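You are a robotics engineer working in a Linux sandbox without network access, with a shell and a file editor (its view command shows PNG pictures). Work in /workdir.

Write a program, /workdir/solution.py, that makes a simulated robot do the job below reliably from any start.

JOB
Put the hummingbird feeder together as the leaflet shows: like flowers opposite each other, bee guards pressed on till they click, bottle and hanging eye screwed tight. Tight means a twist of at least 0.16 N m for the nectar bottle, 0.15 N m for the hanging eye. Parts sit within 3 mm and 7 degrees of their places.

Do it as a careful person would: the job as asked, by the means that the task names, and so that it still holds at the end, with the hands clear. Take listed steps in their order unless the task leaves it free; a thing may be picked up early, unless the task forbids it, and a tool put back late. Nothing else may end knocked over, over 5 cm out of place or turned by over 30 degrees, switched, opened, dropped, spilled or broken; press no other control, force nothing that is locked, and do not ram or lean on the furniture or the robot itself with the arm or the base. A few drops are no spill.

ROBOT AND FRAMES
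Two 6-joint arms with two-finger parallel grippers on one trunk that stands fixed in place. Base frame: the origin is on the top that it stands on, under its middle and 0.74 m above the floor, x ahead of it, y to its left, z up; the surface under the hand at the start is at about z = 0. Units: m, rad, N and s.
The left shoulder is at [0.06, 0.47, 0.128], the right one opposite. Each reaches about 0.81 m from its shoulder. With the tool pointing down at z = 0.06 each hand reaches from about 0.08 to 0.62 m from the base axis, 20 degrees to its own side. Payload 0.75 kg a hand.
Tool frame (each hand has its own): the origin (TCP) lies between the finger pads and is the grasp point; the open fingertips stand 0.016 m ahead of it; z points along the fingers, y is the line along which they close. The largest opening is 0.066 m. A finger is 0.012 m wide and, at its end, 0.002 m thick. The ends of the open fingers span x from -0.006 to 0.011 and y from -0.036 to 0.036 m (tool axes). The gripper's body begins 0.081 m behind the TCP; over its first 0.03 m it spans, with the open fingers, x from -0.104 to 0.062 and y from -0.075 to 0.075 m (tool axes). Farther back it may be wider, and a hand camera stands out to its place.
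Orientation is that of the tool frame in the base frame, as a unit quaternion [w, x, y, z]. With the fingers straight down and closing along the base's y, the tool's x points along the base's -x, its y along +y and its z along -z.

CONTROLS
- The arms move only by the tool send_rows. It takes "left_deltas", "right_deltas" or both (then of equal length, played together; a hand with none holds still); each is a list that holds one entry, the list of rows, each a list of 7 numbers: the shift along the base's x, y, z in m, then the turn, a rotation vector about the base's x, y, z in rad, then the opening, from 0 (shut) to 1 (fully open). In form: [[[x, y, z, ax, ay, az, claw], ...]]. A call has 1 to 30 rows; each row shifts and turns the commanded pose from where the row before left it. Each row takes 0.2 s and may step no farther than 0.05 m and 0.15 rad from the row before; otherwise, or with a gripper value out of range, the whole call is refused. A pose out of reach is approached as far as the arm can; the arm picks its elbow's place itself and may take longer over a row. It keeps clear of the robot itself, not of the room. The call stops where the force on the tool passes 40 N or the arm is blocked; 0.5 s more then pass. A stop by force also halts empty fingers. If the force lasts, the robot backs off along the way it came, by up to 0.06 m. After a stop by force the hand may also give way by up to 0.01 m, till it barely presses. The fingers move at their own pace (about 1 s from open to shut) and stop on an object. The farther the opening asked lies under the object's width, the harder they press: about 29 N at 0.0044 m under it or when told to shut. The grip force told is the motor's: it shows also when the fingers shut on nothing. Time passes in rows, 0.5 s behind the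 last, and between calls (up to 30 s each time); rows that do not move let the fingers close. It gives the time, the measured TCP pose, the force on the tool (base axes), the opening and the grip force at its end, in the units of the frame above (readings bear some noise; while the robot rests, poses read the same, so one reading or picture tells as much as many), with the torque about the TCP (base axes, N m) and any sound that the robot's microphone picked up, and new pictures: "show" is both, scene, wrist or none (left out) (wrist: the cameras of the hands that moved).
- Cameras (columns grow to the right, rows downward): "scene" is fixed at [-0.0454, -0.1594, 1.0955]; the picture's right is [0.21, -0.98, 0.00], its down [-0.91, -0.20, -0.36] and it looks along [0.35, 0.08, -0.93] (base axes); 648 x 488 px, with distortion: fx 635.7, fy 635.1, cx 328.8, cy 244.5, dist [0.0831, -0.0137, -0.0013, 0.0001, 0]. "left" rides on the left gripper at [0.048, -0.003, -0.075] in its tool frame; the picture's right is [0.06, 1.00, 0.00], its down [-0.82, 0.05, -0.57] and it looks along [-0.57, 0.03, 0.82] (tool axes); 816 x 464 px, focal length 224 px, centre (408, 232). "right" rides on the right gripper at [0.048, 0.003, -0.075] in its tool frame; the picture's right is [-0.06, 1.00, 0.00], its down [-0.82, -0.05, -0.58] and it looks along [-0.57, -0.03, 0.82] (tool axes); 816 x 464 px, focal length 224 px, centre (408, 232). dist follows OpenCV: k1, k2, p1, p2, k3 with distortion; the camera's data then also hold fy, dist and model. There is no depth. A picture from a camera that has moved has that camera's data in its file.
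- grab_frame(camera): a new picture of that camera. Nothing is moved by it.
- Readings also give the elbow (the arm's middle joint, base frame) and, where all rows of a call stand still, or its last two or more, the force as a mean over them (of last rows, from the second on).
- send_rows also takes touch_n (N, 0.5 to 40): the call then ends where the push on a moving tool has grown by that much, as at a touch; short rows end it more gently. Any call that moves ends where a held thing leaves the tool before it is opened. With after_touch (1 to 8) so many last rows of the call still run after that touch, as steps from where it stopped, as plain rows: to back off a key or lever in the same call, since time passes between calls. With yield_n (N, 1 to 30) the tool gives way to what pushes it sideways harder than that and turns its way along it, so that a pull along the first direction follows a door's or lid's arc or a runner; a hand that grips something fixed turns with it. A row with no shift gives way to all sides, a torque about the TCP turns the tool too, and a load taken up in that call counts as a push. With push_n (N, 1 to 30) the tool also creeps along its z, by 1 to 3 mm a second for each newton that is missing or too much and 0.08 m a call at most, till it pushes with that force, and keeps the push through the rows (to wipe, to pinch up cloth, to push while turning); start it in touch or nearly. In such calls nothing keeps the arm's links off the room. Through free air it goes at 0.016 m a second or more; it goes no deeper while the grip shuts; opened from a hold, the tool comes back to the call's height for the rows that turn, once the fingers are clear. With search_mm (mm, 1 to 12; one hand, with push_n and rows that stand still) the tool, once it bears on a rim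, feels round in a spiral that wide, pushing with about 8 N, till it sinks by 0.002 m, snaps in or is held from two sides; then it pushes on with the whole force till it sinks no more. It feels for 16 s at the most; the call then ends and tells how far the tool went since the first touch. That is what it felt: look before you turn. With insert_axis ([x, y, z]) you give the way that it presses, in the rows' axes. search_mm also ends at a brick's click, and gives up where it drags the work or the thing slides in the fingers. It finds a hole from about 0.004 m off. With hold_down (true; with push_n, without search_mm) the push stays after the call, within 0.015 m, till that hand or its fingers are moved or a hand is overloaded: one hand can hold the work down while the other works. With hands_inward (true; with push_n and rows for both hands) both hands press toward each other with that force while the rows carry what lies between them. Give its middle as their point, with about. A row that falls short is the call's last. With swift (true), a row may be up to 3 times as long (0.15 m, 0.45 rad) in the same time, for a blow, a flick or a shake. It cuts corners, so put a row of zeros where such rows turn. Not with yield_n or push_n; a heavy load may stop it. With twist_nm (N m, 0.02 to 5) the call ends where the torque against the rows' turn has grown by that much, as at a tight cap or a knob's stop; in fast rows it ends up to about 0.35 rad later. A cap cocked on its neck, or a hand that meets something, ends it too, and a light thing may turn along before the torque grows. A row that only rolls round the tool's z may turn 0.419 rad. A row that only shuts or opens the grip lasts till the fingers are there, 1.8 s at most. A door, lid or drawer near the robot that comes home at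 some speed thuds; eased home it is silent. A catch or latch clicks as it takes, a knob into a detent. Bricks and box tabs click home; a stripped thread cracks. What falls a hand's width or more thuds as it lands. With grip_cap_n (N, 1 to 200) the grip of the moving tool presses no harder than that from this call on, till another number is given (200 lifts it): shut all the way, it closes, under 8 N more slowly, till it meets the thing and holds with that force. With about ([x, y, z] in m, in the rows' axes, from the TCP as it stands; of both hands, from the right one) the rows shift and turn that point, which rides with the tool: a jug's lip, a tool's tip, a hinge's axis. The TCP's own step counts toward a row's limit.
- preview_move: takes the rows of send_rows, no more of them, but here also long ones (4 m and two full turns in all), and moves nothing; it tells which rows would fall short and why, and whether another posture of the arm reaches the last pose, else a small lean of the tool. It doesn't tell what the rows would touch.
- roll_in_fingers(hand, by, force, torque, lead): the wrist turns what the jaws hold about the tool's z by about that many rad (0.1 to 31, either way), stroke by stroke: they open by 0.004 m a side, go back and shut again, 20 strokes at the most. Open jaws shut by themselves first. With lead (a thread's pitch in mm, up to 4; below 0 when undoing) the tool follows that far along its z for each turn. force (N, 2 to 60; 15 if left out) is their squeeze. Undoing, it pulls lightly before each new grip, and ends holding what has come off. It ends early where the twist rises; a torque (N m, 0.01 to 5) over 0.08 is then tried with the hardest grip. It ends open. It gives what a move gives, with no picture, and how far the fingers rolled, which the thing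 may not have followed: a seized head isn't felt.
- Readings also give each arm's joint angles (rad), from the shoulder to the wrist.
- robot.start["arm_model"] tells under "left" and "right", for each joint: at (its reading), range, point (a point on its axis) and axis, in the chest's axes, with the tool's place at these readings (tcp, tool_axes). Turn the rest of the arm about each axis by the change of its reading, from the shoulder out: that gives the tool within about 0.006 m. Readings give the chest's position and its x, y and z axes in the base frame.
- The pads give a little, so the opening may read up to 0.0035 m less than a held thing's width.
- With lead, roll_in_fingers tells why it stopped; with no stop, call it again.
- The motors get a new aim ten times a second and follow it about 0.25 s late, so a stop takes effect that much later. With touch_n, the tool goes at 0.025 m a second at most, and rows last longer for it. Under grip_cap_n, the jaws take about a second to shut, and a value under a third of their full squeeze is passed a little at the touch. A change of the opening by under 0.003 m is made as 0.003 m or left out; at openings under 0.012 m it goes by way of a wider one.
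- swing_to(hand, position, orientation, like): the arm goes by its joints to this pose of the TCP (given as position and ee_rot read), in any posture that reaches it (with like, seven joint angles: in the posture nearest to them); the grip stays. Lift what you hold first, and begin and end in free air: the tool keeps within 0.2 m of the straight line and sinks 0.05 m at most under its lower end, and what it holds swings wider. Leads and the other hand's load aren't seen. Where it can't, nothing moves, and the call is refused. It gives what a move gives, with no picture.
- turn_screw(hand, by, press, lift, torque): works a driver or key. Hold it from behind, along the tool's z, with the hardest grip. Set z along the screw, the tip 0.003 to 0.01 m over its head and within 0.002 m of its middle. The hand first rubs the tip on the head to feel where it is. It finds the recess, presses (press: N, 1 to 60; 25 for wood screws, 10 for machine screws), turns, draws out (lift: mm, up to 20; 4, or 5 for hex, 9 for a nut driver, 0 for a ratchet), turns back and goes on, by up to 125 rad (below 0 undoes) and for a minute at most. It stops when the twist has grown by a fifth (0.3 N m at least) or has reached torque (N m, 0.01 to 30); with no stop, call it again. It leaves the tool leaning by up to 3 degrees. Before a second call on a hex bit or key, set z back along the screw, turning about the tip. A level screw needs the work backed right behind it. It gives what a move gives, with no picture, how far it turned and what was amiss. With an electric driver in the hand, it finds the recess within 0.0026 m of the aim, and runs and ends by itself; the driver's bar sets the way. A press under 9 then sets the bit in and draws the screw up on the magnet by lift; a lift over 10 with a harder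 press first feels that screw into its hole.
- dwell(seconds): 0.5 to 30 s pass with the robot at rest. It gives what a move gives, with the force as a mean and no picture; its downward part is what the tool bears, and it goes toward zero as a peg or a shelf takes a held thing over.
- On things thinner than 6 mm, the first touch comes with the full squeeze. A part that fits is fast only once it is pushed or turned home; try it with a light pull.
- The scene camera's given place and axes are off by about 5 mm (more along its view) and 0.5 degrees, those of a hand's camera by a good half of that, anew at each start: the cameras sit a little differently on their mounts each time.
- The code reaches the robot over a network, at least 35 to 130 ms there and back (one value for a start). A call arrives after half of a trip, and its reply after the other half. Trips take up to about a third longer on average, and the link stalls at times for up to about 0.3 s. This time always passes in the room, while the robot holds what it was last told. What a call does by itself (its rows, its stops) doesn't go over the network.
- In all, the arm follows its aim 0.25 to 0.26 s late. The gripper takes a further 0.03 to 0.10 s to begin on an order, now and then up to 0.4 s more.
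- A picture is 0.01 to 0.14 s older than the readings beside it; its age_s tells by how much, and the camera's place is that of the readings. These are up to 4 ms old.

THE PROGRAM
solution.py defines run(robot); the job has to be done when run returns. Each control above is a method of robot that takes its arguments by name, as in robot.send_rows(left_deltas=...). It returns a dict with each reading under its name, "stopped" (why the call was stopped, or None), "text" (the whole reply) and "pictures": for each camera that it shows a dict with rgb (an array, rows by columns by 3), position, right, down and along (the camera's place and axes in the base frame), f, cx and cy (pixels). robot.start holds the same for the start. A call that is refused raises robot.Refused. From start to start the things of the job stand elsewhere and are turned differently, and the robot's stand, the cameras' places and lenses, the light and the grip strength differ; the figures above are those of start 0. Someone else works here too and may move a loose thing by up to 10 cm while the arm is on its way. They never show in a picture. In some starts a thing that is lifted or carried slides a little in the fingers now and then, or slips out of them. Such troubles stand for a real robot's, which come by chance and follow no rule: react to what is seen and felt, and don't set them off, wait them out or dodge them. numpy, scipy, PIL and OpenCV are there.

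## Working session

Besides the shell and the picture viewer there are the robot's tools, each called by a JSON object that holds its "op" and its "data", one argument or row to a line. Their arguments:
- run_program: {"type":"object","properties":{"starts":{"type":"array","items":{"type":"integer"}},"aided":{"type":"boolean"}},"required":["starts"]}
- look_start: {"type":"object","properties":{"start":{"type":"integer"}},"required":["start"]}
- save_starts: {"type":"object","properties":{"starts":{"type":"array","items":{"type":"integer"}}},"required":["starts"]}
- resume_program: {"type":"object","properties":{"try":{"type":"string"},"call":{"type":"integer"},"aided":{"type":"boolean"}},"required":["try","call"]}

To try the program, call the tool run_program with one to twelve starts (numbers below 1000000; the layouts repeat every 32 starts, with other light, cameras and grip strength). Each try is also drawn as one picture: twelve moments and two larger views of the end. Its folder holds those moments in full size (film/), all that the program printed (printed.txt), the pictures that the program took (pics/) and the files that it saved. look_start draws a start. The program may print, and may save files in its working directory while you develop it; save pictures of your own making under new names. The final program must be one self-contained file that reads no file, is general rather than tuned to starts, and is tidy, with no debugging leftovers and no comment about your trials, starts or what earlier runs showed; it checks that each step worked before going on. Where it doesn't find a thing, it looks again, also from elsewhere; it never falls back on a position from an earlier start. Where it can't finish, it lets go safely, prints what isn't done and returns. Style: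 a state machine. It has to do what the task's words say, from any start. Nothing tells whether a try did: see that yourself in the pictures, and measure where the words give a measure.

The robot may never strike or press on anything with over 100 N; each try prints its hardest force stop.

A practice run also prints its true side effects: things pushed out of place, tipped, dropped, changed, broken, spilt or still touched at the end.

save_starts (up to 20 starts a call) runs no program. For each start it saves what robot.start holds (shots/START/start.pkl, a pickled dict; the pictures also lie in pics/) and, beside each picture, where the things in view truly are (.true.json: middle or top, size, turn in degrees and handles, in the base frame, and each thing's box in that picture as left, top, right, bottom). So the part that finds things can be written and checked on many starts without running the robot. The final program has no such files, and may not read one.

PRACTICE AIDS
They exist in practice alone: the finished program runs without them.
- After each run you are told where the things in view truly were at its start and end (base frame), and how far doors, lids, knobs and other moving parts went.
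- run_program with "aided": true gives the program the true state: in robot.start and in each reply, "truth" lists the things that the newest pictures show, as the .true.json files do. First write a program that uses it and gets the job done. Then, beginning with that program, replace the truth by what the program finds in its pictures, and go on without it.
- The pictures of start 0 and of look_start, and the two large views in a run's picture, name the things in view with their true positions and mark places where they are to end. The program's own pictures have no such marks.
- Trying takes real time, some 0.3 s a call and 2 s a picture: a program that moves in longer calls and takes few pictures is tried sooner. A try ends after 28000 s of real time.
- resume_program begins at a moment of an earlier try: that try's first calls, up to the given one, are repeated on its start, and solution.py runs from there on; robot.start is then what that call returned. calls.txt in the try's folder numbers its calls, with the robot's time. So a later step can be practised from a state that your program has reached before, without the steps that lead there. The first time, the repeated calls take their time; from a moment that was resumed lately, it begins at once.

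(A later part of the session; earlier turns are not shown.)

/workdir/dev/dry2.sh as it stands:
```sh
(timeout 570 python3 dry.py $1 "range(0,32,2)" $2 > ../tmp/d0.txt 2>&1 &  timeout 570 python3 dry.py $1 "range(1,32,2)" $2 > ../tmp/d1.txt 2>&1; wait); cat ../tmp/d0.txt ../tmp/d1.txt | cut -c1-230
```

```bash
cd /workdir; cat src/10_geometry.py src/20_vision.py src/30_parts.py
```

```text
import collections
import contextlib
import copy
import enum
import itertools
import math

import cv2
import numpy as np
from scipy import ndimage
from scipy.optimize import least_squares
from scipy.spatial.transform import Rotation

UP = np.array([0.0, 0.0, 1.0])
NEVER = -math.inf


# ---------------------------------------------------------------- geometry

def turn(vector):
    return cv2.Rodrigues(np.asarray(vector, float))[0]


def turn_of(matrix):
    return Rotation.from_matrix(matrix).as_rotvec()


def about_y(angle):
    c, s = math.cos(angle), math.sin(angle)
    return np.array([[c, 0.0, s], [0.0, 1.0, 0.0], [-s, 0.0, c]])


def about_z(angle):
    c, s = math.cos(angle), math.sin(angle)
    return np.array([[c, -s, 0.0], [s, c, 0.0], [0.0, 0.0, 1.0]])


def frame(position=(0, 0, 0), axes=None):
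    result = np.eye(4)
    result[:3, 3] = position
    if axes is not None:
        result[:3, :3] = axes
    return result


def inverse(pose):
    return frame(-pose[:3, :3].T @ pose[:3, 3], pose[:3, :3].T)


def carry(pose, points):
    return np.asarray(points) @ pose[:3, :3].T + pose[:3, 3]


def shifted(pose, shift):
    return frame(pose[:3, 3] + shift, pose[:3, :3])


def norm(vector):
    return float(np.linalg.norm(vector))


def unit(vector):
    return np.asarray(vector, float) / max(norm(vector), 1e-12)


def wrap(angle, period=2 * math.pi):
    return (angle + period / 2) % period - period / 2


def heading(vector):
    return math.atan2(vector[1], vector[0])


def angle_between(a, b):
    return math.atan2(norm(np.cross(a, b)), float(np.dot(a, b)))


def bend(a, b):
    """The smallest turn that takes direction a to direction b."""
    return turn(unit(np.cross(a, b)) * angle_between(a, b))


def on_table(x, y, yaw=0.0):
    return frame([x, y, 0.0], about_z(yaw))


def levelled(pose):
    return on_table(*pose[:2, 3], heading(pose[:3, 0]))


def wrap_spin(axes, fold):
    """The turn of these axes, as a vector, for a thing that looks the same fold times a turn."""
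    spin = heading(axes[:, 0])
    return turn_of(axes @ about_z(wrap(spin, 2 * math.pi / fold) - spin))


def hand_axes(yaw, pitch=0.0):
    """Fingers down, camera looking along the heading yaw; pitch points the fingers that way too."""
    return about_z(yaw) @ about_y(math.pi - pitch)


# ------------------------------------------------------------------ vision

WOOD = np.array([190.0, 157.0, 116.0], np.float32)


def ramp(value, low, high):
    return np.clip((value - low) / (high - low), 0.0, 1.0)


def tints(rgb):
    r, g, b = rgb[..., 0], rgb[..., 1], rgb[..., 2]
    return (r - g) / (r + g + 12), (g - b) / (g + b + 12), rgb.max(axis=-1)


def likeness(colour, rgb):
    """How much (0 to 1) white-balanced pixels look like the named colour."""
    warm, sallow, bright = tints(rgb)
    if colour == "red":
        return ramp(warm - 0.5 * np.abs(sallow), 0.13, 0.33)
    if colour == "green":
        return ramp(warm, 0.02, -0.14)
    if colour == "yellow":
        return ramp(sallow - 0.7 * np.abs(warm), 0.17, 0.33)
    if colour == "pink":
        return ramp(sallow, 0.02, -0.04) * ramp(warm, 0.55, 0.42) * ramp(warm, 0.05, 0.15)
    if colour == "ivory":
        return ramp(np.abs(sallow), 0.115, 0.06) * ramp(np.abs(warm - 0.06), 0.25, 0.12) * ramp(bright, 70, 110)
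    if colour == "white":
        return ramp(np.abs(warm) + np.abs(sallow), 0.17, 0.08) * ramp(bright, 70, 110)
    if colour == "glossy red":
        glare = ramp(sallow - 0.15 * warm, 0.05, 0.02) * ramp(bright, 175, 205) * ramp(warm, 0.0, 0.03)
        return np.maximum(likeness("red", rgb), glare)
    if colour == "glass":
        return np.maximum(ramp(np.abs(sallow), 0.13, 0.05) * ramp(bright, 70, 110), likeness("red", rgb))
    if colour == "dark":
        return ramp(bright, 150, 90)
    if colour == "dim":
        return ramp(bright, 150, 90) * ramp(warm, -0.12, -0.02) * ramp(warm, 0.4, 0.25)
    if colour == "black":
        return np.maximum(ramp(bright, 115, 75) * ramp(np.abs(warm) + np.abs(sallow), 0.24, 0.12), ramp(bright, 60, 42))
    return ramp(np.abs(warm - 0.09) + np.abs(sallow - 0.15), 0.2, 0.12)


class Shape:
    """A part as its colour, convex solids whose union makes its outline, and rims of dark holes (at z = 0, underneath)."""

    def __init__(self, colour, solids, holes=()):
        self.colour, self.solids, self.holes = colour, solids, holes


def circle(radius, z, centre=(0.0, 0.0), count=48):
    a = np.linspace(0, 2 * math.pi, count, endpoint=False)
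    return np.stack([centre[0] + radius * np.cos(a), centre[1] + radius * np.sin(a), np.full(count, z)], axis=1)


def lathe(profile, centre=(0.0, 0.0), count=48):
    return np.vstack([circle(radius, z, centre, count) for radius, z in profile])


class View:
    """One picture with the camera's pose, white-balanced on the table's wood."""

    def __init__(self, picture, camera):
        self.camera, self.focal = camera, picture["f"]
        self.middle = np.array([picture["cx"], picture["cy"]]) - 0.5
        rgb = np.asarray(picture["rgb"], np.float32)
        self.size = np.array(rgb.shape[1::-1])
        self.rgb = cv2.GaussianBlur(rgb, (0, 0), 0.6) * (WOOD / self.wood_in(rgb))
        self.hidden = np.zeros(rgb.shape[:2], np.uint8)

    def wood_in(self, rgb):
        v, u = np.mgrid[2:rgb.shape[0]:6, 2:rgb.shape[1]:6]
        pixels, spots = rgb[v, u].reshape(-1, 3), self.on_level(np.stack([u.ravel(), v.ravel()], 1), 0.0)
        warm, sallow, bright = tints(pixels)
        keep = ((np.abs(spots[:, 0] - 0.3) < 0.35) & (np.abs(spots[:, 1]) < 0.55) & (bright > 75)
                & (np.abs(warm - 0.06) < 0.14) & (sallow > -0.06) & (sallow < 0.35))
        return np.median(pixels[keep], axis=0) if keep.sum() > 200 else WOOD

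    def project(self, points):
        local = (np.asarray(points) - self.camera[:3, 3]) @ self.camera[:3, :3]
        return self.focal * local[..., :2] / np.maximum(local[..., 2:], 0.004) + self.middle

    def rays(self, pixels):
        flat = (np.asarray(pixels, float) - self.middle) / self.focal
        return np.concatenate([flat, np.ones(flat.shape[:-1] + (1,))], axis=-1) @ self.camera[:3, :3].T

    def on_level(self, pixels, z):
        rays = self.rays(pixels)
        return self.camera[:3, 3] + rays * (z - self.camera[2, 3]) / np.minimum(rays[..., 2:], -1e-6)

    def sample(self, pixels, image=None):
        grid = pixels.astype(np.float32)
        return cv2.remap(self.rgb if image is None else image, grid[..., 0], grid[..., 1], cv2.INTER_LINEAR,
                         borderMode=cv2.BORDER_REPLICATE)

    def marked(self, mask, pixels):
        """Whether pixels lie in the mask or outside of the picture."""
        whole = np.round(pixels).astype(int)
        inside = np.clip(whole, 0, self.size - 1)
        return (mask[inside[..., 1], inside[..., 0]] > 0) | (whole != inside).any(axis=-1)

    def read(self, image, points):
        """An image's values at these points, and whether each is in plain and steep enough view."""
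        pixels = self.project(points)
        whole = np.clip(np.round(pixels).astype(int), 0, self.size - 1)
        offset = points - self.camera[:3, 3]
        steep = (np.hypot(offset[..., 0], offset[..., 1]) < -1.5 * offset[..., 2]) & (offset @ self.camera[:3, 2] > 0.02)
        return image[whole[..., 1], whole[..., 0]], steep & ~self.marked(self.hidden, pixels)

    def outline_of(self, solids, pose):
        mask = np.zeros_like(self.hidden)
        for solid in solids:
            points = carry(pose, solid)
            points = points[(points - self.camera[:3, 3]) @ self.camera[:3, 2] > 0.004]
            if len(points):
                hull = cv2.convexHull(np.clip(self.project(points), -4000, 4000).astype(np.float32))
                cv2.fillConvexPoly(mask, np.round(hull[:, 0] * 16).astype(np.int32), 1, shift=4)
        return mask

    def without(self, solids, pose, margin=2, spared=()):
        """The same view with these solids hidden."""
        view = copy.copy(self)
        mask = cv2.dilate(self.outline_of(solids, pose), np.ones((2 * margin + 1,) * 2, np.uint8))
        view.hidden = self.hidden | (mask & ~self.outline_of(spared, pose))
        return view

    def contour(self, shape, pose):
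        """Visible points of the shape's outline and hole rims, their normals in the picture, and which are rims."""
        mask = self.outline_of(shape.solids, pose)
        height = carry(inverse(pose), self.camera[:3, 3])[2]
        facing = [hole for hole in shape.holes if (height - hole[0, 2] if hole[0, 2] else -height) > 0.02]
        points, normals, rims = [], [], []
        for solid, is_rim in [(s, False) for s in shape.solids] + [(hole, True) for hole in facing]:
            flat = np.clip(self.project(carry(pose, solid)), -4000, 4000)
            corner = cv2.convexHull(flat.astype(np.float32), returnPoints=False)[:, 0]
            after = np.roll(corner, -1)
            sides = flat[after] - flat[corner]
            lengths = np.linalg.norm(sides, axis=1) + 1e-9
            ends = np.cumsum(lengths)
            marks = np.linspace(0, ends[-1], int(np.clip(ends[-1] / 2.5, 10, 200)), endpoint=False)
            side = np.searchsorted(ends, marks, side="right")
            share = (1 - (ends[side] - marks) / lengths[side])[:, None]
            point = solid[corner[side]] * (1 - share) + solid[after[side]] * share
            normal = sides[side][:, ::-1] * [1, -1] / lengths[side, None]
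            where = self.project(carry(pose, point))
            normal *= np.sign(np.sum(normal * (where - flat[corner].mean(axis=0)), axis=1))[:, None]
            seen = ~(self.marked(self.hidden, where + 2 * normal) | self.marked(self.hidden, where - 2 * normal))
            if not is_rim:
                seen &= ~self.marked(mask, where + 1.8 * normal)
            points.append(point[seen])
            normals.append(normal[seen])
            rims.append(np.full(seen.sum(), is_rim))
        return np.vstack(points), np.vstack(normals), np.concatenate(rims)

    def edges(self, colour, where, normals, rims, reach):
        """How far along the normals the picture's edges lie, and whether one was found."""
        span = 5
        steps = np.arange(-2 * reach - span - 2, 2 * reach + span + 3) / 2
        line = where[:, None] + steps[:, None] * normals[:, None]
        rgb = self.sample(line)
        like, light = likeness(colour, rgb), np.log(rgb.max(axis=-1) + 15)
        signal = np.where(rims[:, None], -1.6 * light, like)
        total = np.cumsum(np.pad(signal, ((0, 0), (1, 0))), axis=1)
        k = np.arange(span + 2, len(steps) - span - 2)
        drop = (total[:, k] - total[:, k - span] - total[:, k + span + 1] + total[:, k + 1]) / span
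        drop = np.where(rims[:, None], drop * like[:, k + span], drop)
        blocked = self.marked(self.hidden, line)
        drop *= ~(blocked[:, k - span] | blocked[:, k + span])
        best = np.argmax(drop * np.exp(-0.5 * (steps[k] / (1.2 * reach)) ** 2), axis=1)
        rows = np.arange(len(where))
        found, centre = drop[rows, best] > 0.25, k[best]
        window = rgb[rows[:, None], centre[:, None] + np.arange(-span, span + 1)]
        inner, outer = window[:, :2].mean(axis=1), window[:, -2:].mean(axis=1)
        contrast = np.sum((inner - outer) ** 2, axis=1)
        mix = np.clip(np.einsum("nsc,nc->ns", window - outer[:, None], inner - outer) / (contrast[:, None] + 1), 0, 1)
        return steps[centre] + (mix.sum(axis=1) - span - 0.5) / 2, found & (contrast > 150)


class Fit:
    """A pose with the share of the visible contour that agrees with it, and how much of it was visible."""

    def __init__(self, pose, agreement=0.0, points=0, spread=None):
        self.pose, self.agreement, self.points, self.spread = pose, agreement, points, spread

    @property
    def merit(self):
        return self.agreement * math.sqrt(self.points)

    def good(self, agreement=0.55, points=16):
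        return self.agreement >= agreement and self.points >= points


def fit(view, shape, guess, doubt, reaches=(8, 4, 2, 2), axes=np.eye(3)):
    """Moves a shape onto the picture's edges. doubt: sigmas of the guess's shift and turn along these axes."""
    pose, own = guess, np.kron(np.eye(2), guess[:3, :3].T @ axes)
    weight = own @ np.diag(1 / np.square(doubt)) @ own.T
    for reach in reaches:
        points, normals, rims = view.contour(shape, pose)
        if len(points) < 6:
            return Fit(guess)
        where = view.project(carry(pose, points))
        offsets, found = view.edges(shape.colour, where, normals, rims, reach)
        if found.sum() < 5:
            return Fit(guess, 0.0, len(points))
        target = (where + offsets[:, None] * normals)[found]
        model, normal = points[found], normals[found]
        for scale in (reach, reach / 2, reach / 3):
            now = view.project(carry(pose, model))
            miss = np.sum((target - now) * normal, axis=1)
            moves = [np.broadcast_to(axis, model.shape) for axis in np.eye(3)] + [np.cross(a, model) for a in np.eye(3)]
            slope = np.stack([np.sum((view.project(carry(pose, model + 1e-5 * m)) - now) * normal, axis=1) / 1e-5
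                              for m in moves], axis=1)
            trust = 0.5 / (1 + (miss / scale) ** 2) ** 2
            back = inverse(pose) @ guess
            gain = slope.T @ (slope * trust[:, None]) + weight
            change = np.linalg.solve(gain, slope.T @ (trust * miss) + weight @ np.r_[back[:3, 3], turn_of(back[:3, :3])])
            pose = pose @ frame(change[:3], turn(change[3:]))
    miss = np.sum((target - view.project(carry(pose, model))) * normal, axis=1)
    return Fit(pose, float(np.sum(np.abs(miss) < 1.2)) / len(points), len(points), np.linalg.inv(gain))


# -------------------------------------------------------------------- parts

MM = 0.001
FULL_OPENING = 0.066
SPOUTS = [np.array([0.052 * math.cos(a), 0.052 * math.sin(a), 0.0]) for a in np.radians([45, 135, 225, 315])]
SPOUT_TOP, COLLAR_TOP, STUD_END = 0.055, 0.047, 0.175
RING_SEAT, FLOWER_SEAT, GUARD_REST, GUARD_SEAT = 0.012, 0.034, 0.048, 0.046
BOTTLE_SEAT, MOAT_SEAT, EYE_SEAT = 0.034, 0.156, 0.167


def turned(*profile, centre=(0.0, 0.0), count=48):
    """A round solid from (radius, height) pairs in millimetres."""
    return lathe(np.array(profile) * MM, centre, count)


COLLAR = turned((23.5, 34), (23.5, 47))
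ROUND_BASE = Shape("red", [turned((76, 6), (76, 11), count=72), turned((72, 11), (72, 28.5), (68.4, 34), count=72), COLLAR],
                   [circle(0.019, COLLAR_TOP)])
SPOUT = Shape("red", [turned((4, 46), (4, 54), (3, 55), count=16)], [circle(0.0016, SPOUT_TOP, count=12)])
STEMS, BORES = ([points + spout for spout in SPOUTS] for points in (SPOUT.solids[0], SPOUT.holes[0]))
BASE = Shape("red", ROUND_BASE.solids + STEMS, ROUND_BASE.holes + BORES)
RINGED_BASE = Shape("red", [turned((73.5, 22.7), (72, 28.5), (68.4, 34), count=72), COLLAR] + STEMS, BASE.holes)


def hoop(profile, count, corners=3):
    """A ring with this cross-section, (radius, height) pairs in millimetres, as convex pieces."""
    return [np.array([[r * math.cos(a), r * math.sin(a), z] for r, z in profile
                      for a in np.linspace(k, k + 1, corners) * 2 * math.pi / count]) * MM for k in range(count)]


def tube(radius, z, thickness):
    return circle(thickness, 0, (radius, z), 8)[:, :2]


PETALS = circle(0.01155, 0, count=5)
FLOWERS = {name: Shape(colour, [turned((6.85, 5.7), (6.85, 11.6), centre=p, count=14) for p in PETALS]
                         + [turned((10.5, 0), (10.5, 12), count=20)], [circle(0.00485, z, count=16) for z in (0.012, 0.0)])
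           for name, colour in (("pink", "pink"), ("white", "ivory"))}
GUARD = Shape("yellow", [turned((7.85, 0), (7.85, 10.9), (4.2, 14.5), count=24)], [circle(0.0049, 0.0, count=16)])
SIEVE = Shape("yellow", [], [circle(0.0008, 0.0145, hole, 6) for hole in circle(0.00265, 0, count=6)])
MOAT = Shape("green", [turned((23.4, 0), (27.7, 17.2))], [circle(0.0045, 0.011, count=16)])
SPOKE = np.array([[r, y, z] for r in (78, 97) for y in (-2.6, 2.6) for z in (0.8, 4)]) * MM
RING = Shape("green", hoop([(74.3, 0), (74.3, 11.7), (78.2, 11.7), (78.2, 0)], 24) + hoop(tube(97.4, 2.6, 2.5), 24)
             + [SPOKE @ about_z(k * math.pi / 4).T for k in range(8)])
EYE_RING_HEIGHT = 0.0307
EYE = Shape("black", [turned((11.4, -0.2), (11.4, 11.5), (7.5, 17.5), count=24)]
            + [piece[:, [0, 2, 1]] + UP * EYE_RING_HEIGHT for piece in hoop(tube(14, 0, 3.5), 12, 2)])
CLOSE_EYE = Shape("dim", EYE.solids)
CAP = Shape("glossy red", [turned((23, 119), (23, 122)), turned((3.5, 122), (3.5, 141), count=16)])
STUD = Shape("red", [turned((3.5, -8), (3.5, 0), count=16)])
GLASS = [turned((17.8, 0.3), (17.8, 15), count=24), turned((20.8, 17.4), (20.8, 26.3), count=24),
         turned((20.8, 26.3), (27.5, 47), (27.5, 113.3), (22.6, 119), count=24)]
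WHOLE_BOTTLE = Shape("glass", CAP.solids + [turned((22.8, 14.7), (22.8, 17.4))] + GLASS)
LEAFLET_LEAN = math.radians(27)
LEAFLET = np.array([[0.0, y, z] for y in np.linspace(-0.215, 0.215, 20) for z in np.linspace(-0.005, 0.305, 16)])


def mirrored(points, opening):
    return [(np.array(points) * MM + [0, opening / 2, 0]) * [1, side, 1] for side in (-1, 1)]


def fingers(opening):
    return mirrored([[8.4, -0.1, 15.2], [-1.5, -0.1, 15.2], [8.4, 1.6, 15.2],
                     [19.1, 27, -40], [-21.4, 5.4, -40], [-21.4, 27, -40]], opening)


def finger_roots(opening):
    return mirrored([[27, 17, -40], [27, 300, -40], [-24, 4, -40], [-30, 4, -55], [-200, 4, -60], [-200, 300, -60]], opening)
```

```bash
cd /workdir; cat src/32_kinds.py src/35_room.py src/40_arm.py
```

```text
TIP = np.array([0.0034, 0.0, 0.0152])


def every(count, first=0.0):
    return first + np.arange(count) * 2 * math.pi / count


class Grip:
    """Where the pads take a part (mm): its width there, the heights on it, and how far behind the fingertips."""

    def __init__(self, width, force, heights, depth, spins=None, aside=0.0, on_axis=False):
        self.width, self.force, self.spins = width * MM, force, spins
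        self.spots = [np.array([0.0, y, z]) * MM for z in heights for y in sorted({aside, -aside})]
        self.pad = TIP * [not on_axis, 0, 1] - UP * depth * MM
        self.opening = min(self.width + 0.018, FULL_OPENING)

    def grasps(self, pose, lean):
        """Poses of the hand in the part's axes that close level."""
        spins = every(24, heading(pose[2, :2])) if self.spins is None else self.spins
        return [frame(about_z(spin) @ spot, hand_axes(spin, lean)) @ frame(-self.pad)
                for spot in self.spots for spin in spins if abs(pose[2, :3] @ about_z(spin)[:, 1]) < 0.2]


class Kind:
    """A sort of part: its looks and grips, upright and lying, and the room it takes (discs of height and radius, mm).

    It may be let go at a tilt of up to slack and still stand; from its head it is turned to the tilt halfway.
    """

    def __init__(self, name, count, shape, discs, grip, lying_grip=None, lying_shape=None, studs=(), slack=0.0, halfway=1.53):
        self.name, self.count, self.shape, self.grip, self.slack, self.halfway = name, count, shape, grip, slack, halfway
        self.lying_shape, self.lying_grip = lying_shape or shape, lying_grip or grip
        self.discs = np.array([[0, 0, z * MM, r * MM] for z, r in discs] + list(studs))
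        self.radius, self.middle = self.discs[:, 3].max(), UP * self.discs[:, 2].max() / 2
        self.hull = np.vstack([circle(r, z, (x, y), 8 if r < 0.05 else 16) for x, y, z, r in self.discs])
        self.skin = np.vstack(self.lying_shape.solids + [circle(r, z, (x, y)) for x, y, z, r in self.discs if r > 0.02 or z == 0])

    def shape_at(self, pose):
        return self.shape if pose[2, 2] > 0.9 else self.lying_shape

    def cylinders(self, pose):
        lean = norm(pose[:2, 2])
        return [(x, y, radius, z + radius * lean)
                for (x, y, z), radius in zip(carry(pose, self.discs[:, :3]), self.discs[:, 3])]

    def resting(self, place, axes):
        """The pose with these axes that touches the table, with the part's middle over place."""
        return frame([*(place[:2] - axes[:2] @ self.middle), -(self.skin @ axes[2]).min()], axes)


FEEDER_BASE = Kind("base", 1, BASE, [(0, 70), (11, 76), (34, 72), (47, 23.5)], Grip(47, 40, [43], 6),
                   studs=[[*spout[:2], SPOUT_TOP, 0.004] for spout in SPOUTS])
PERCH_RING = Kind("perch ring", 1, RING, [(0, 78), (3, 100), (12, 78)], Grip(3.9, 40, [9], 3.5, every(8, math.pi / 8), 76.2))
PINK_FLOWER, WHITE_FLOWER = (Kind(f"{colour} flower", 2, FLOWERS[colour], [(0, 10.5), (12, 18)],
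                                  Grip(35, 25, [8.6], 5.6, every(10, math.pi / 2)), halfway=1.25)
                             for colour in ("pink", "white"))
BEE_GUARD = Kind("bee guard", 4, GUARD, [(0, 7.85), (11, 7.85), (14.5, 4.2)], Grip(15.7, 40, [7], 5), slack=0.28)
NECTAR_BOTTLE = Kind("bottle", 1, CAP, [(0, 18), (17, 23), (48, 29), (70, 29), (91, 29), (112, 29), (122, 23), (141, 3.5)],
                     Grip(58, 40, [100], 14, on_axis=True), Grip(58, 40, [80, 100, 60], 9), WHOLE_BOTTLE)
ANT_MOAT = Kind("ant moat", 1, MOAT, [(0, 23.4), (17.2, 27.7)], Grip(55.4, 15, [16], 10))
HANGING_EYE = Kind("hanging eye", 1, EYE, [(0, 11.4), (11.5, 11.4), (30.7, 17.5), (48, 5)],
                   Grip(22.8, 40, [6.5], 4.5, every(2)), Grip(35, 25, [30.7], 2.5, every(2, math.pi / 2)), slack=0.28)
LOOSE_KINDS = (PERCH_RING, NECTAR_BOTTLE, ANT_MOAT, PINK_FLOWER, WHITE_FLOWER, BEE_GUARD, HANGING_EYE)
ON_SPOUTS = (PINK_FLOWER, WHITE_FLOWER, BEE_GUARD)
STEPS = [(PERCH_RING,), (PINK_FLOWER, WHITE_FLOWER), (BEE_GUARD,), (NECTAR_BOTTLE,), (ANT_MOAT,), (HANGING_EYE,)]
SMALL_KINDS = (*ON_SPOUTS, ANT_MOAT, HANGING_EYE)
RESTS = {PERCH_RING: [UP * RING_SEAT], NECTAR_BOTTLE: [UP * (BOTTLE_SEAT + 0.009)], ANT_MOAT: [UP * MOAT_SEAT],
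         HANGING_EYE: [UP * (EYE_SEAT + 0.004)], BEE_GUARD: [spout + UP * GUARD_REST for spout in SPOUTS],
         **dict.fromkeys((PINK_FLOWER, WHITE_FLOWER), [spout + UP * FLOWER_SEAT for spout in SPOUTS])}
FEEDER_GRIP, EYE_RING_GRIP = Grip(58, 40, [134], 14, on_axis=True), Grip(7, 40, [42], 18, every(2), on_axis=True)


class Part:
    """One part; seat is its pose in the base's axes once it is on, and it is fast once that is checked."""

    def __init__(self, kind, pose):
        self.kind, self.pose, self.seat, self.fast = kind, pose, None, False
        self.riders, self.views = [], []

    @property
    def upright(self):
        return self.pose[2, 2] > 0.9

    @property
    def shape(self):
        return self.kind.shape_at(self.pose)

    @property
    def close_shape(self):
        """Its looks in the hand or on the feeder."""
        return CLOSE_EYE if self.kind is HANGING_EYE else self.shape

    @property
    def grip(self):
        if self.kind is HANGING_EYE and self.seat is not None:
            return EYE_RING_GRIP
        if any(rider.kind is NECTAR_BOTTLE for rider in self.riders):
            return FEEDER_GRIP
        return self.kind.grip if self.upright else self.kind.lying_grip

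    @property
    def place(self):
        return carry(self.pose, self.kind.middle)[:2]

    @property
    def whole(self):
        return [self] + self.riders

    @property
    def hull(self):
        return np.vstack([self.kind.hull] + [carry(rider.seat, rider.kind.hull) for rider in self.riders])

    def overlap(self, grasp):
        """How far the hand must back off from a grasp to have its fingertips clear of the part."""
        skin = carry(inverse(grasp), np.vstack([self.kind.skin, self.hull]))
        return TIP[2] - skin[np.hypot(skin[:, 0], skin[:, 1]) < 0.035, 2].min() + 0.012


# ---------------------------------------------------------------- clearance

BODY = np.array([[x, y, z] for z in (-0.081, -0.13) for x, y in
                 [(0.062, -0.03), (0.062, 0), (0.062, 0.03), (-0.104, -0.025), (-0.104, 0.025), (-0.07, -0.03), (-0.07, 0.03)]
                 + [(x, y) for x in (-0.035, 0.0, 0.035) for y in (-0.075, -0.04, 0.04, 0.075)]]
                + [[0.062, y, -0.066] for y in (-0.02, 0.02)] + [[0.0, 0.0, -0.07]])
FINGER = np.array([[x, y, z] for xs, ys, z in [((-2, 8), (2,), 15), ((-7, 11), (8,), 0), ((-12, 14), (15,), -14),
                                              ((-17, 17), (3, 22), -28), ((-22, 25), (5, 22, 40), -40),
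                                              ((-30, 25), (5, 42), -62)] for x in xs for y in ys])
FIXTURES = [(0.0, 0.0, 0.05, 0.06), (-0.02, 0.0, 0.04, 1.0), (0.05, 0.47, 0.125, 0.04), (0.05, -0.47, 0.125, 0.04),
            (0.06, 0.47, 0.092, 0.21), (0.06, -0.47, 0.092, 0.21)]


def beyond(*sides):
    """The distance from a convex body, given the distances beyond its sides."""
    return np.sqrt(sum(np.maximum(side, 0) ** 2 for side in sides)) + np.minimum(np.max(sides, axis=0), 0)


class Room:
    """What the arms keep clear of: the table, the leaflet and upright cylinders (x, y, radius, top)."""

    def __init__(self):
        self.things = {}
        self.put_leaflet(on_table(0.45, 0.0), 0.32)

    def put_leaflet(self, foot, half_width=0.22):
        self.panel, self.half_width = foot @ frame(axes=about_y(LEAFLET_LEAN)), half_width

    def from_leaflet(self, points):
        behind, aside, up = ((points - self.panel[:3, 3]) @ self.panel[:3, :3]).T
        return beyond(-behind, np.abs(aside) - self.half_width, up - 0.3)

    def cylinders(self, without):
        return np.array(FIXTURES + [c for name, thing in self.things.items() if name not in without for c in thing]).T

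    def gaps(self, points, without=()):
        """How far the points are from anything but the named things."""
        x, y, radius, top = self.cylinders(without)
        apart = beyond(np.hypot(points[:, :1] - x, points[:, 1:2] - y) - radius, points[:, 2:] - top)
        gaps = np.minimum(apart.min(axis=1), self.from_leaflet(points))
        return gaps if "table" in without else np.minimum(gaps, points[:, 2])

    def gap(self, points, without=()):
        return float(self.gaps(points, without).min())

    def margin(self, places, without=()):
        """How far places on the table are from anything but the named things."""
        x, y, radius, _ = self.cylinders(without)
        apart = np.hypot(places[:, :1] - x, places[:, 1:2] - y) - radius
        return np.minimum(apart.min(axis=1), self.from_leaflet(np.c_[places, np.zeros(len(places))]))


# -------------------------------------------------------------------- arms

UPPER_ARM, UPPER_BEND = math.hypot(0.05955, 0.3), math.atan2(0.05955, 0.3)
FOREARM, WRIST_TO_TCP = 0.3, 0.1997
STIFFNESS = np.array([43.0, 265.0, 227.0, 10.0, 37.0, 10.4])
WRIST = np.vstack([circle(0.04, z, count=6) for z in (-0.17, -0.23)])
UNDER_FOREARM = np.array([[0.035, y, -z] for y in (-0.035, 0.035) for z in np.arange(0.05, 0.26, 0.04)])
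SHOULDER = np.eye(6)[1]
USUAL_LEAD = np.array([[-4, -39, -14, -4, -8, -4], [4, -1, 4, 4, 3, 4]]) / 1000
LEAD_PER_REACH = np.outer([-0.081, -0.021], SHOULDER)


class Trouble(Exception):
    """A step did not come out as it should."""


class Surprise(Exception):
    """A part has been seen to lie otherwise than a move was planned for."""


class Arm:
    """One arm: kinematics, the commanded joints, and moves that allow for the joints' friction."""

    def __init__(self, link, room, side):
        self.link, self.room, self.side = link, room, side
        self.load = np.zeros((0, 3))
        model = link.reply["arm_model"][side]
        self.sense = math.copysign(1.0, model["axis"][0][2])
        self.shoulder = np.array(model["point"][1]) + link.reply["chest position"]
        self.limits = np.delete(np.array(model["range"]), 2, axis=0) + [0.11, -0.11]
        self.home = frame([0.25, math.copysign(0.42, self.shoulder[1]), 0.25], hand_axes(0.0))
        self.zero, self.calibrated = np.zeros(6), False
        picture = link.reply["pictures"][side]
        axes = Rotation.from_matrix(np.array([picture["right"], picture["down"], picture["along"]]).T).as_matrix()
        self.seat = inverse(self.read_pose) @ frame(picture["position"], axes)
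        self.aim, self.adrift = self.joints, True
        self.opening = FULL_OPENING
        self.lead = USUAL_LEAD.copy()

    def reading(self, name):
        return np.array(self.link.reply[f"{self.side}_{name}"])

    @property
    def read_pose(self):
        w, x, y, z = self.reading("ee_rot")
        return frame(self.reading("position"), Rotation.from_quat([x, y, z, w]).as_matrix())

    @property
    def joints(self):
        rough = np.delete(self.reading("joint angles"), 2)
        fine = self.backward(self.read_pose, rough)
        return fine if fine is not None and np.abs(fine - rough).max() < 0.02 else rough

    @property
    def pose(self):
        return self.pose_at(self.joints)

    @property
    def width(self):
        return float(self.reading("gripper_width"))

    def distance(self, place):
        return norm(place[:2] - self.shoulder[:2])

    def pose_at(self, q):
        return self.forward(q + self.zero)

    def joints_for(self, pose):
        q = self.backward(pose)
        return None if q is None else q - self.zero

    def forward(self, q):
        upper, fore = q[1] + UPPER_BEND, q[1] + q[2]
        waist = about_z(self.sense * q[0])
        wrist = self.shoulder + waist @ [UPPER_ARM * math.sin(upper) + FOREARM * math.sin(fore), 0,
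                                         UPPER_ARM * math.cos(upper) + FOREARM * math.cos(fore)]
        axes = waist @ about_y(fore) @ about_z(self.sense * q[3]) @ about_y(q[4]) @ about_z(self.sense * q[5])
        return frame(wrist + WRIST_TO_TCP * axes[:, 2], axes)

    def backward(self, pose, near=None):
        """The joints for a pose, limits aside; the wrist is bent the way that it is in near."""
        wrist = pose[:3, 3] - WRIST_TO_TCP * pose[:3, 2] - self.shoulder
        span = norm(wrist)
        if not 0.05 < span < UPPER_ARM + FOREARM - 0.001:
            return None
        waist, slope = heading(wrist), math.atan2(norm(wrist[:2]), wrist[2])
        upper = slope - math.acos((UPPER_ARM ** 2 + span ** 2 - FOREARM ** 2) / (2 * UPPER_ARM * span))
        fore = slope + math.acos((FOREARM ** 2 + span ** 2 - UPPER_ARM ** 2) / (2 * FOREARM * span))
        rest = (about_z(waist) @ about_y(fore)).T @ pose[:3, :3]
        way = -1 if near is not None and near[4] < 0 else 1
        return np.array([self.sense * waist, upper - UPPER_BEND, fore - upper + UPPER_BEND,
                         self.sense * math.atan2(way * rest[1, 2], way * rest[0, 2]),
                         way * math.acos(min(1.0, max(-1.0, rest[2, 2]))),
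                         self.sense * math.atan2(way * rest[2, 1], -way * rest[2, 0])])

    def ease(self, pose):
        """How far (rad) a pose is from the joints' ends and from a straight elbow or wrist."""
        q = self.joints_for(pose)
        return -1.0 if q is None else self.ease_of(q)

    def ease_of(self, q):
        return min((q - self.limits[:, 0]).min(), (self.limits[:, 1] - q).min(),
                   q[2] - 0.4, q[4] - 0.2, 2.85 - q[2])

    def solve(self, pose):
        q = self.joints_for(pose)
        if q is None or (q < self.limits[:, 0]).any() or (q > self.limits[:, 1]).any():
            raise Trouble(f"the {self.side} arm cannot reach {pose[:3, 3].round(3)}")
        return q

    def row(self, start, end):
        a, b = self.forward(start), self.forward(end)
        return [*map(float, b[:3, 3] - a[:3, 3]), *map(float, turn_of(b[:3, :3] @ a[:3, :3].T)),
                self.opening / FULL_OPENING]

    def send(self, aims, free=True, **options):
        """Plays the commanded joints in order; gives why it stopped, or None."""
        for first in range(0, len(aims), 30):
            part, before = aims[first:first + 30], self.joints
            rows = [self.row(a, b) for a, b in zip([self.aim] + part, part)]
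            reply = self.link.call("send_rows", **{f"{self.side}_deltas": [rows]}, **options)
            stopped = reply["stopped"] or ("out of reach" if "out of reach" in reply["text"] else None)
            if stopped or "push_n" in options:
                self.aim, self.adrift = self.joints, True
                return stopped
            self.aim = part[-1]
        if free and len(part) > 1:
            last = part[-1] - part[-2]
            for j in np.flatnonzero((np.abs(last) > 0.0015) & (np.abs(self.joints - before) > 0.008) | (np.abs(last) > 0.02)):
                self.learn_lead(j, last[j], 0.3)
        return None

    def leads(self, q):
        """How far the command has to run ahead of each joint, backwards and forwards; the shoulder's load adds to it."""
        return self.lead + LEAD_PER_REACH * (self.distance(self.forward(q)[:3, 3]) - 0.4)

    def learn_lead(self, joint, way, gain):
        """Notes how far the command runs ahead of a joint that has just moved this way."""
        q, side, lead = self.joints, int(way > 0), self.lead[:, joint]
        miss = np.clip(self.aim[joint] - q[joint] - self.leads(q)[side, joint], -0.02, 0.02)
        lead += gain * miss * np.where(np.arange(2) == side, 1.0, 0.4)
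        lead[1 - side] -= math.copysign(max(0.8 * np.ptp(USUAL_LEAD[:, joint]) - (lead[1] - lead[0]), 0.0), way)

    def led(self, goal, way):
        backwards, forwards = self.leads(goal)
        return goal + np.where(way > 0, forwards, backwards)

    def slack(self, q):
        """The command that holds the joints at q without urging any of them."""
        return q + self.leads(q).mean(axis=0)

    def anchor(self):
        """After a stop the commanded pose is only roughly known; a swing to where the hand is makes it known again."""
        if self.adrift:
            aim, self.adrift = self.slack(self.joints), False
            pose = self.forward(aim)
            x, y, z, w = Rotation.from_matrix(pose[:3, :3]).as_quat().tolist()
            with contextlib.suppress(Trouble):
                self.link.call("swing_to", hand=self.side, position=pose[:3, 3].tolist(), orientation=[w, x, y, z],
                               like=np.insert(aim, 2, 0.0).tolist())
                self.aim = aim

    def steps(self, start, end, step):
        for count in range(1, 200):
            path = [start + (end - start) * k / count for k in range(count + 1)]
            rows = [self.row(a, b) for a, b in zip(path, path[1:])]
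            if (np.abs(end - start).max() / count < 0.14
                    and all(norm(r[:3]) <= step and norm(r[3:6]) <= 0.14 for r in rows)):
                return path[1:]

    def body(self, pose):
        """Points on the hand without its fingers, on the wrist and under the forearm."""
        q = self.backward(pose)
        forearm = frame(pose[:3, 3] - WRIST_TO_TCP * pose[:3, 2], None if q is None else about_z(self.sense * q[0]) @ about_y(q[1] + q[2]))
        return np.vstack([carry(pose, np.vstack([BODY, WRIST])), carry(forearm, UNDER_FOREARM)])

    def outline(self, pose):
        """Points on the arm, its fingers and its load."""
        return np.vstack([self.body(pose), carry(pose, np.vstack(mirrored(FINGER, self.opening) + [self.load]))])

    def detours(self, start, goal):
        """Lists of joint waypoints between two postures, the more direct ones first."""
        def lifted(q, height, homeward):
            pose = self.pose_at(q)
            result = self.joints_for(shifted(pose, UP * height + homeward * unit((self.home - pose)[:3, 3] * [1, 1, 0])))
            return q - [0, 2 * height, 0, 0, 0, 0] if result is None or self.ease_of(result) < 0 else result

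        yield []
        for detour in [(0.03, 0), (0.06, 0), (0.1, 0), (0.04, 0.06), (0.15, 0), (0.08, 0.12), (0.22, 0), (0.16, 0.16)]:
            first, last = lifted(start, *detour), lifted(goal, *detour)
            yield from ([first], [last], [first, last])
        chance = np.random.default_rng(0)
        for _ in range(150):
            first, last = (lifted(end, chance.uniform(0.02, 0.12), 0.0) for end in (start, goal))
            via = first + chance.uniform() * (last - first) + chance.normal(0, [0.25, 0.3, 0.3, 0, 0.2, 0.5]) - [0, 0.25, 0, 0, 0, 0]
            if self.ease_of(via) > 0:
                yield [first, via, last]

    def route(self, goal):
        """Joint waypoints to the goal that keep clear of things, as direct as may be."""
        def gap(q):
            return self.room.gap(self.outline(self.pose_at(q)))

        start = self.joints
        ends, best = (gap(start), gap(goal)), (-1.0, [goal])
        for vias in self.detours(start, goal):
            path = [start] + vias + [goal]
            samples = np.vstack([np.linspace(a, b, 3 + int(np.abs(b - a).max() / 0.06)) for a, b in zip(path, path[1:])])
            slack = min(gap(q) - min(0.03, *(end - 0.002 + 0.05 * norm(q - at) for end, at in zip(ends, (start, goal))))
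                        for q in samples)
            if slack >= 0:
                return path[1:]
            best = max(best, (slack, path[1:]), key=lambda option: option[0])
        if best[0] < -0.02:
            raise Trouble(f"the {self.side} arm has no free way")
        return best[1]

    def through(self, waypoints, step=0.04):
        aims = [self.aim]
        for q in waypoints:
            aims += self.steps(aims[-1], q, step)
        return aims[1:]

    def must(self, aims, **options):
        stopped = self.send(aims, **options)
        if stopped:
            raise Trouble(f"the {self.side} arm was stopped: {stopped}")

    def travel(self, pose):
        """Goes through free air to the pose."""
        self.anchor()
        *vias, goal = self.route(self.solve(pose))
        self.must(self.through(vias + [self.led(goal, goal - (vias[-1] if vias else self.joints))]))

    def line(self, pose, step):
        """The commanded joints for a straight way from here to the pose."""
        start, now = self.pose, self.joints
        shift, twist = pose[:3, 3] - start[:3, 3], turn_of(pose[:3, :3] @ start[:3, :3].T)
        count = 1 + int(max(norm(shift) / step, norm(twist) / 0.1))
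        path = [now] + [self.solve(frame(start[:3, 3] + shift * k / count, turn(twist * k / count) @ start[:3, :3]))
                        for k in range(1, count + 1)]
        moving, slack = np.ptp(path, axis=0) > 0.002, self.slack(now)
        aims = [self.led(now, path[1] - now)] + [self.led(b, b - a) for a, b in zip(path, path[1:])]
        return self.through([np.where(moving, aim, slack) for aim in aims])

    def glide(self, pose, step=0.006):
        self.must(self.line(pose, step))

    def drops(self, q):
        """How far the tool sinks for each joint's turn (m per rad)."""
        return np.array([(self.forward(q) - self.forward(q + 1e-6 * step))[2, 3] / 1e-6 for step in np.eye(6)])

    def descend(self, pose, step, slack=0.001, give=0.007):
        """Goes straight down to the pose; where the tool is held up, the command ends about give beyond it."""
        self.must(self.line(pose, step), free=False)
        for extra in np.arange(0.0, give, 0.002):
            if not slack < self.pose[2, 3] - pose[2, 3] < give - extra:
                break
            nudge = SHOULDER * 0.001 / self.drops(self.joints)[1]
            self.must([self.aim + nudge, self.aim + 2 * nudge], free=False)

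    def settle(self, pose, within=0.0007, tries=6, back=UP * 0.012, point=(0, 0, 0)):
        """Backs off and comes up to the pose again, each joint from the same side, till a point in the hand lands there."""
        goal = self.solve(pose)
        run = goal - self.solve(shifted(pose, back))
        way = np.where(run < -0.001, -1.0, 1.0)
        run = way * np.maximum(np.abs(run), 0.012)
        for attempt in range(tries):
            aims = [self.led(goal - run, -way)] * 2 + [self.led(goal - run * k / 5, way) for k in range(5, -1, -1)]
            self.must(self.through(aims), free=False)
            for j in range(6):
                self.learn_lead(j, way[j], 0.5 if attempt else 0.9)
            miss = carry(self.pose, point) - carry(pose, point)
            along = miss @ unit(back)
            if norm(miss - along * unit(back)) < within and abs(along) < 0.002:
                break

    def bearing(self, q, push):
        """The command that leaves the joints at q while the tool presses down with this force."""
        aim = np.where(SHOULDER * push > 0, self.led(q, SHOULDER), self.slack(q))
        return aim + push * self.drops(q) / STIFFNESS

    def bear(self, q, push, **options):
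        return self.send(self.through([self.bearing(q, push)]), free=False, **options)

    def grip(self, opening, force=None):
        self.opening = min(max(opening, 0.0), FULL_OPENING)
        self.must([self.aim], **({"grip_cap_n": force} if force else {}))

    def shoot(self):
        picture = self.link.call("grab_frame", camera=self.side)["pictures"][self.side]
        return Shot(self, picture, self.joints, self.width)

    def look(self):
        return self.shoot().view()


class Shot(collections.namedtuple("Shot", "arm picture joints width")):
    """A picture with the readings that place it once the arm is calibrated."""

    def view(self):
        hand = self.arm.pose_at(self.joints)
        view = View(self.picture, hand @ self.arm.seat)
        return view.without(fingers(self.width) + finger_roots(self.width), hand, 3 if self.arm.calibrated else 14)


class Link:
    """Keeps the robot's newest readings, and counts the clicks that it hears."""

    def __init__(self, robot):
        self.robot, self.reply, self.clicks = robot, dict(robot.start), 0

    def call(self, name, **arguments):
        try:
            reply = getattr(self.robot, name)(**arguments)
        except self.robot.Refused as refusal:
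            raise Trouble(f"{name} was refused: {refusal}") from refusal
        self.reply.update(reply)
        self.clicks += any(line.startswith("heard") and ("snap" in line or "click" in line) for line in reply["text"].splitlines())
        return reply
```

```bash
cd /workdir/dev; export OMP_NUM_THREADS=1; bash dry2.sh "[0]" 19 | tail -40
```

```text
    ~~~~~~~~~~~~~~~~^^^^^^^^^^^
  File "/workdir/src/55_scene.py", line 255, in sight
    found = fit_close(view, part.kind, part.pose, part.views)
TypeError: dry.<locals>.<lambda>() takes 3 positional arguments but 4 were given
Traceback (most recent call last):
  File "/workdir/dev/dry.py", line 50, in <module>
    M,t,job=one(k,j); N.append(len(M))
            ~~~^^^^^
  File "/workdir/dev/dry.py", line 45, in one
    return dry(k,j)
  File "/workdir/dev/dry.py", line 37, in dry
    while st is not State.FINISH and len(M)<45: st=getattr(job,st.name.lower())()
                                                   ~~~~~~~~~~~~~~~~~~~~~~~~~~~~^^
  File "/workdir/src/80_machine.py", line 73, in ring
    return State.RING if self.advance([PERCH_RING], self.mounting.ring, self.mounting.brush) else State.FLOWERS
                         ~~~~~~~~~~~~^^^^^^^^^^^^^^^^^^^^^^^^^^^^^^^^^^^^^^^^^^^^^^^^^^^^^^^
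  File "/workdir/src/80_machine.py", line 51, in advance
    if part and not self.handling.stage(arm, reach):
                    ~~~~~~~~~~~~~~~~~~~^^^^^^^^^^^^
  File "/workdir/src/60_handling.py", line 238, in stage
    self.set_down(move)
    ~~~~~~~~~~~~~^^^^^^
  File "/workdir/src/60_handling.py", line 305, in set_down
    self.take(move)
    ~~~~~~~~~^^^^^^
  File "/workdir/dev/dry.py", line 33, in take
    def take(h,m): cur[0]=m; M.append(m.part.kind.name.split()[-1][:2]+m.arm.side[0].upper()*(m.arm is sc.left)+('%d'%round(math.degrees(angle_between((m.part.pose@m.grasp)[:3,2],-UP)))).lstrip('0')+('^' if not m.part.upright and 
                                                                                                                                                                                                                                      
  File "/workdir/src/60_handling.py", line 268, in take
    self.seize(move)
    ~~~~~~~~~~^^^^^^
  File "/workdir/dev/dry.py", line 34, in <lambda>
    Handling.take=take; Handling.seize=lambda h,m:(cur.__setitem__(0,m),_seize(h,m))
                                                                        ~~~~~~^^^^^
  File "/workdir/src/60_handling.py", line 252, in seize
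    self.scene.sight(arm, part)
    ~~~~~~~~~~~~~~~~^^^^^^^^^^^
  File "/workdir/src/55_scene.py", line 255, in sight
    found = fit_close(view, part.kind, part.pose, part.views)
TypeError: dry.<locals>.<lambda>() takes 3 positional arguments but 4 were given
```

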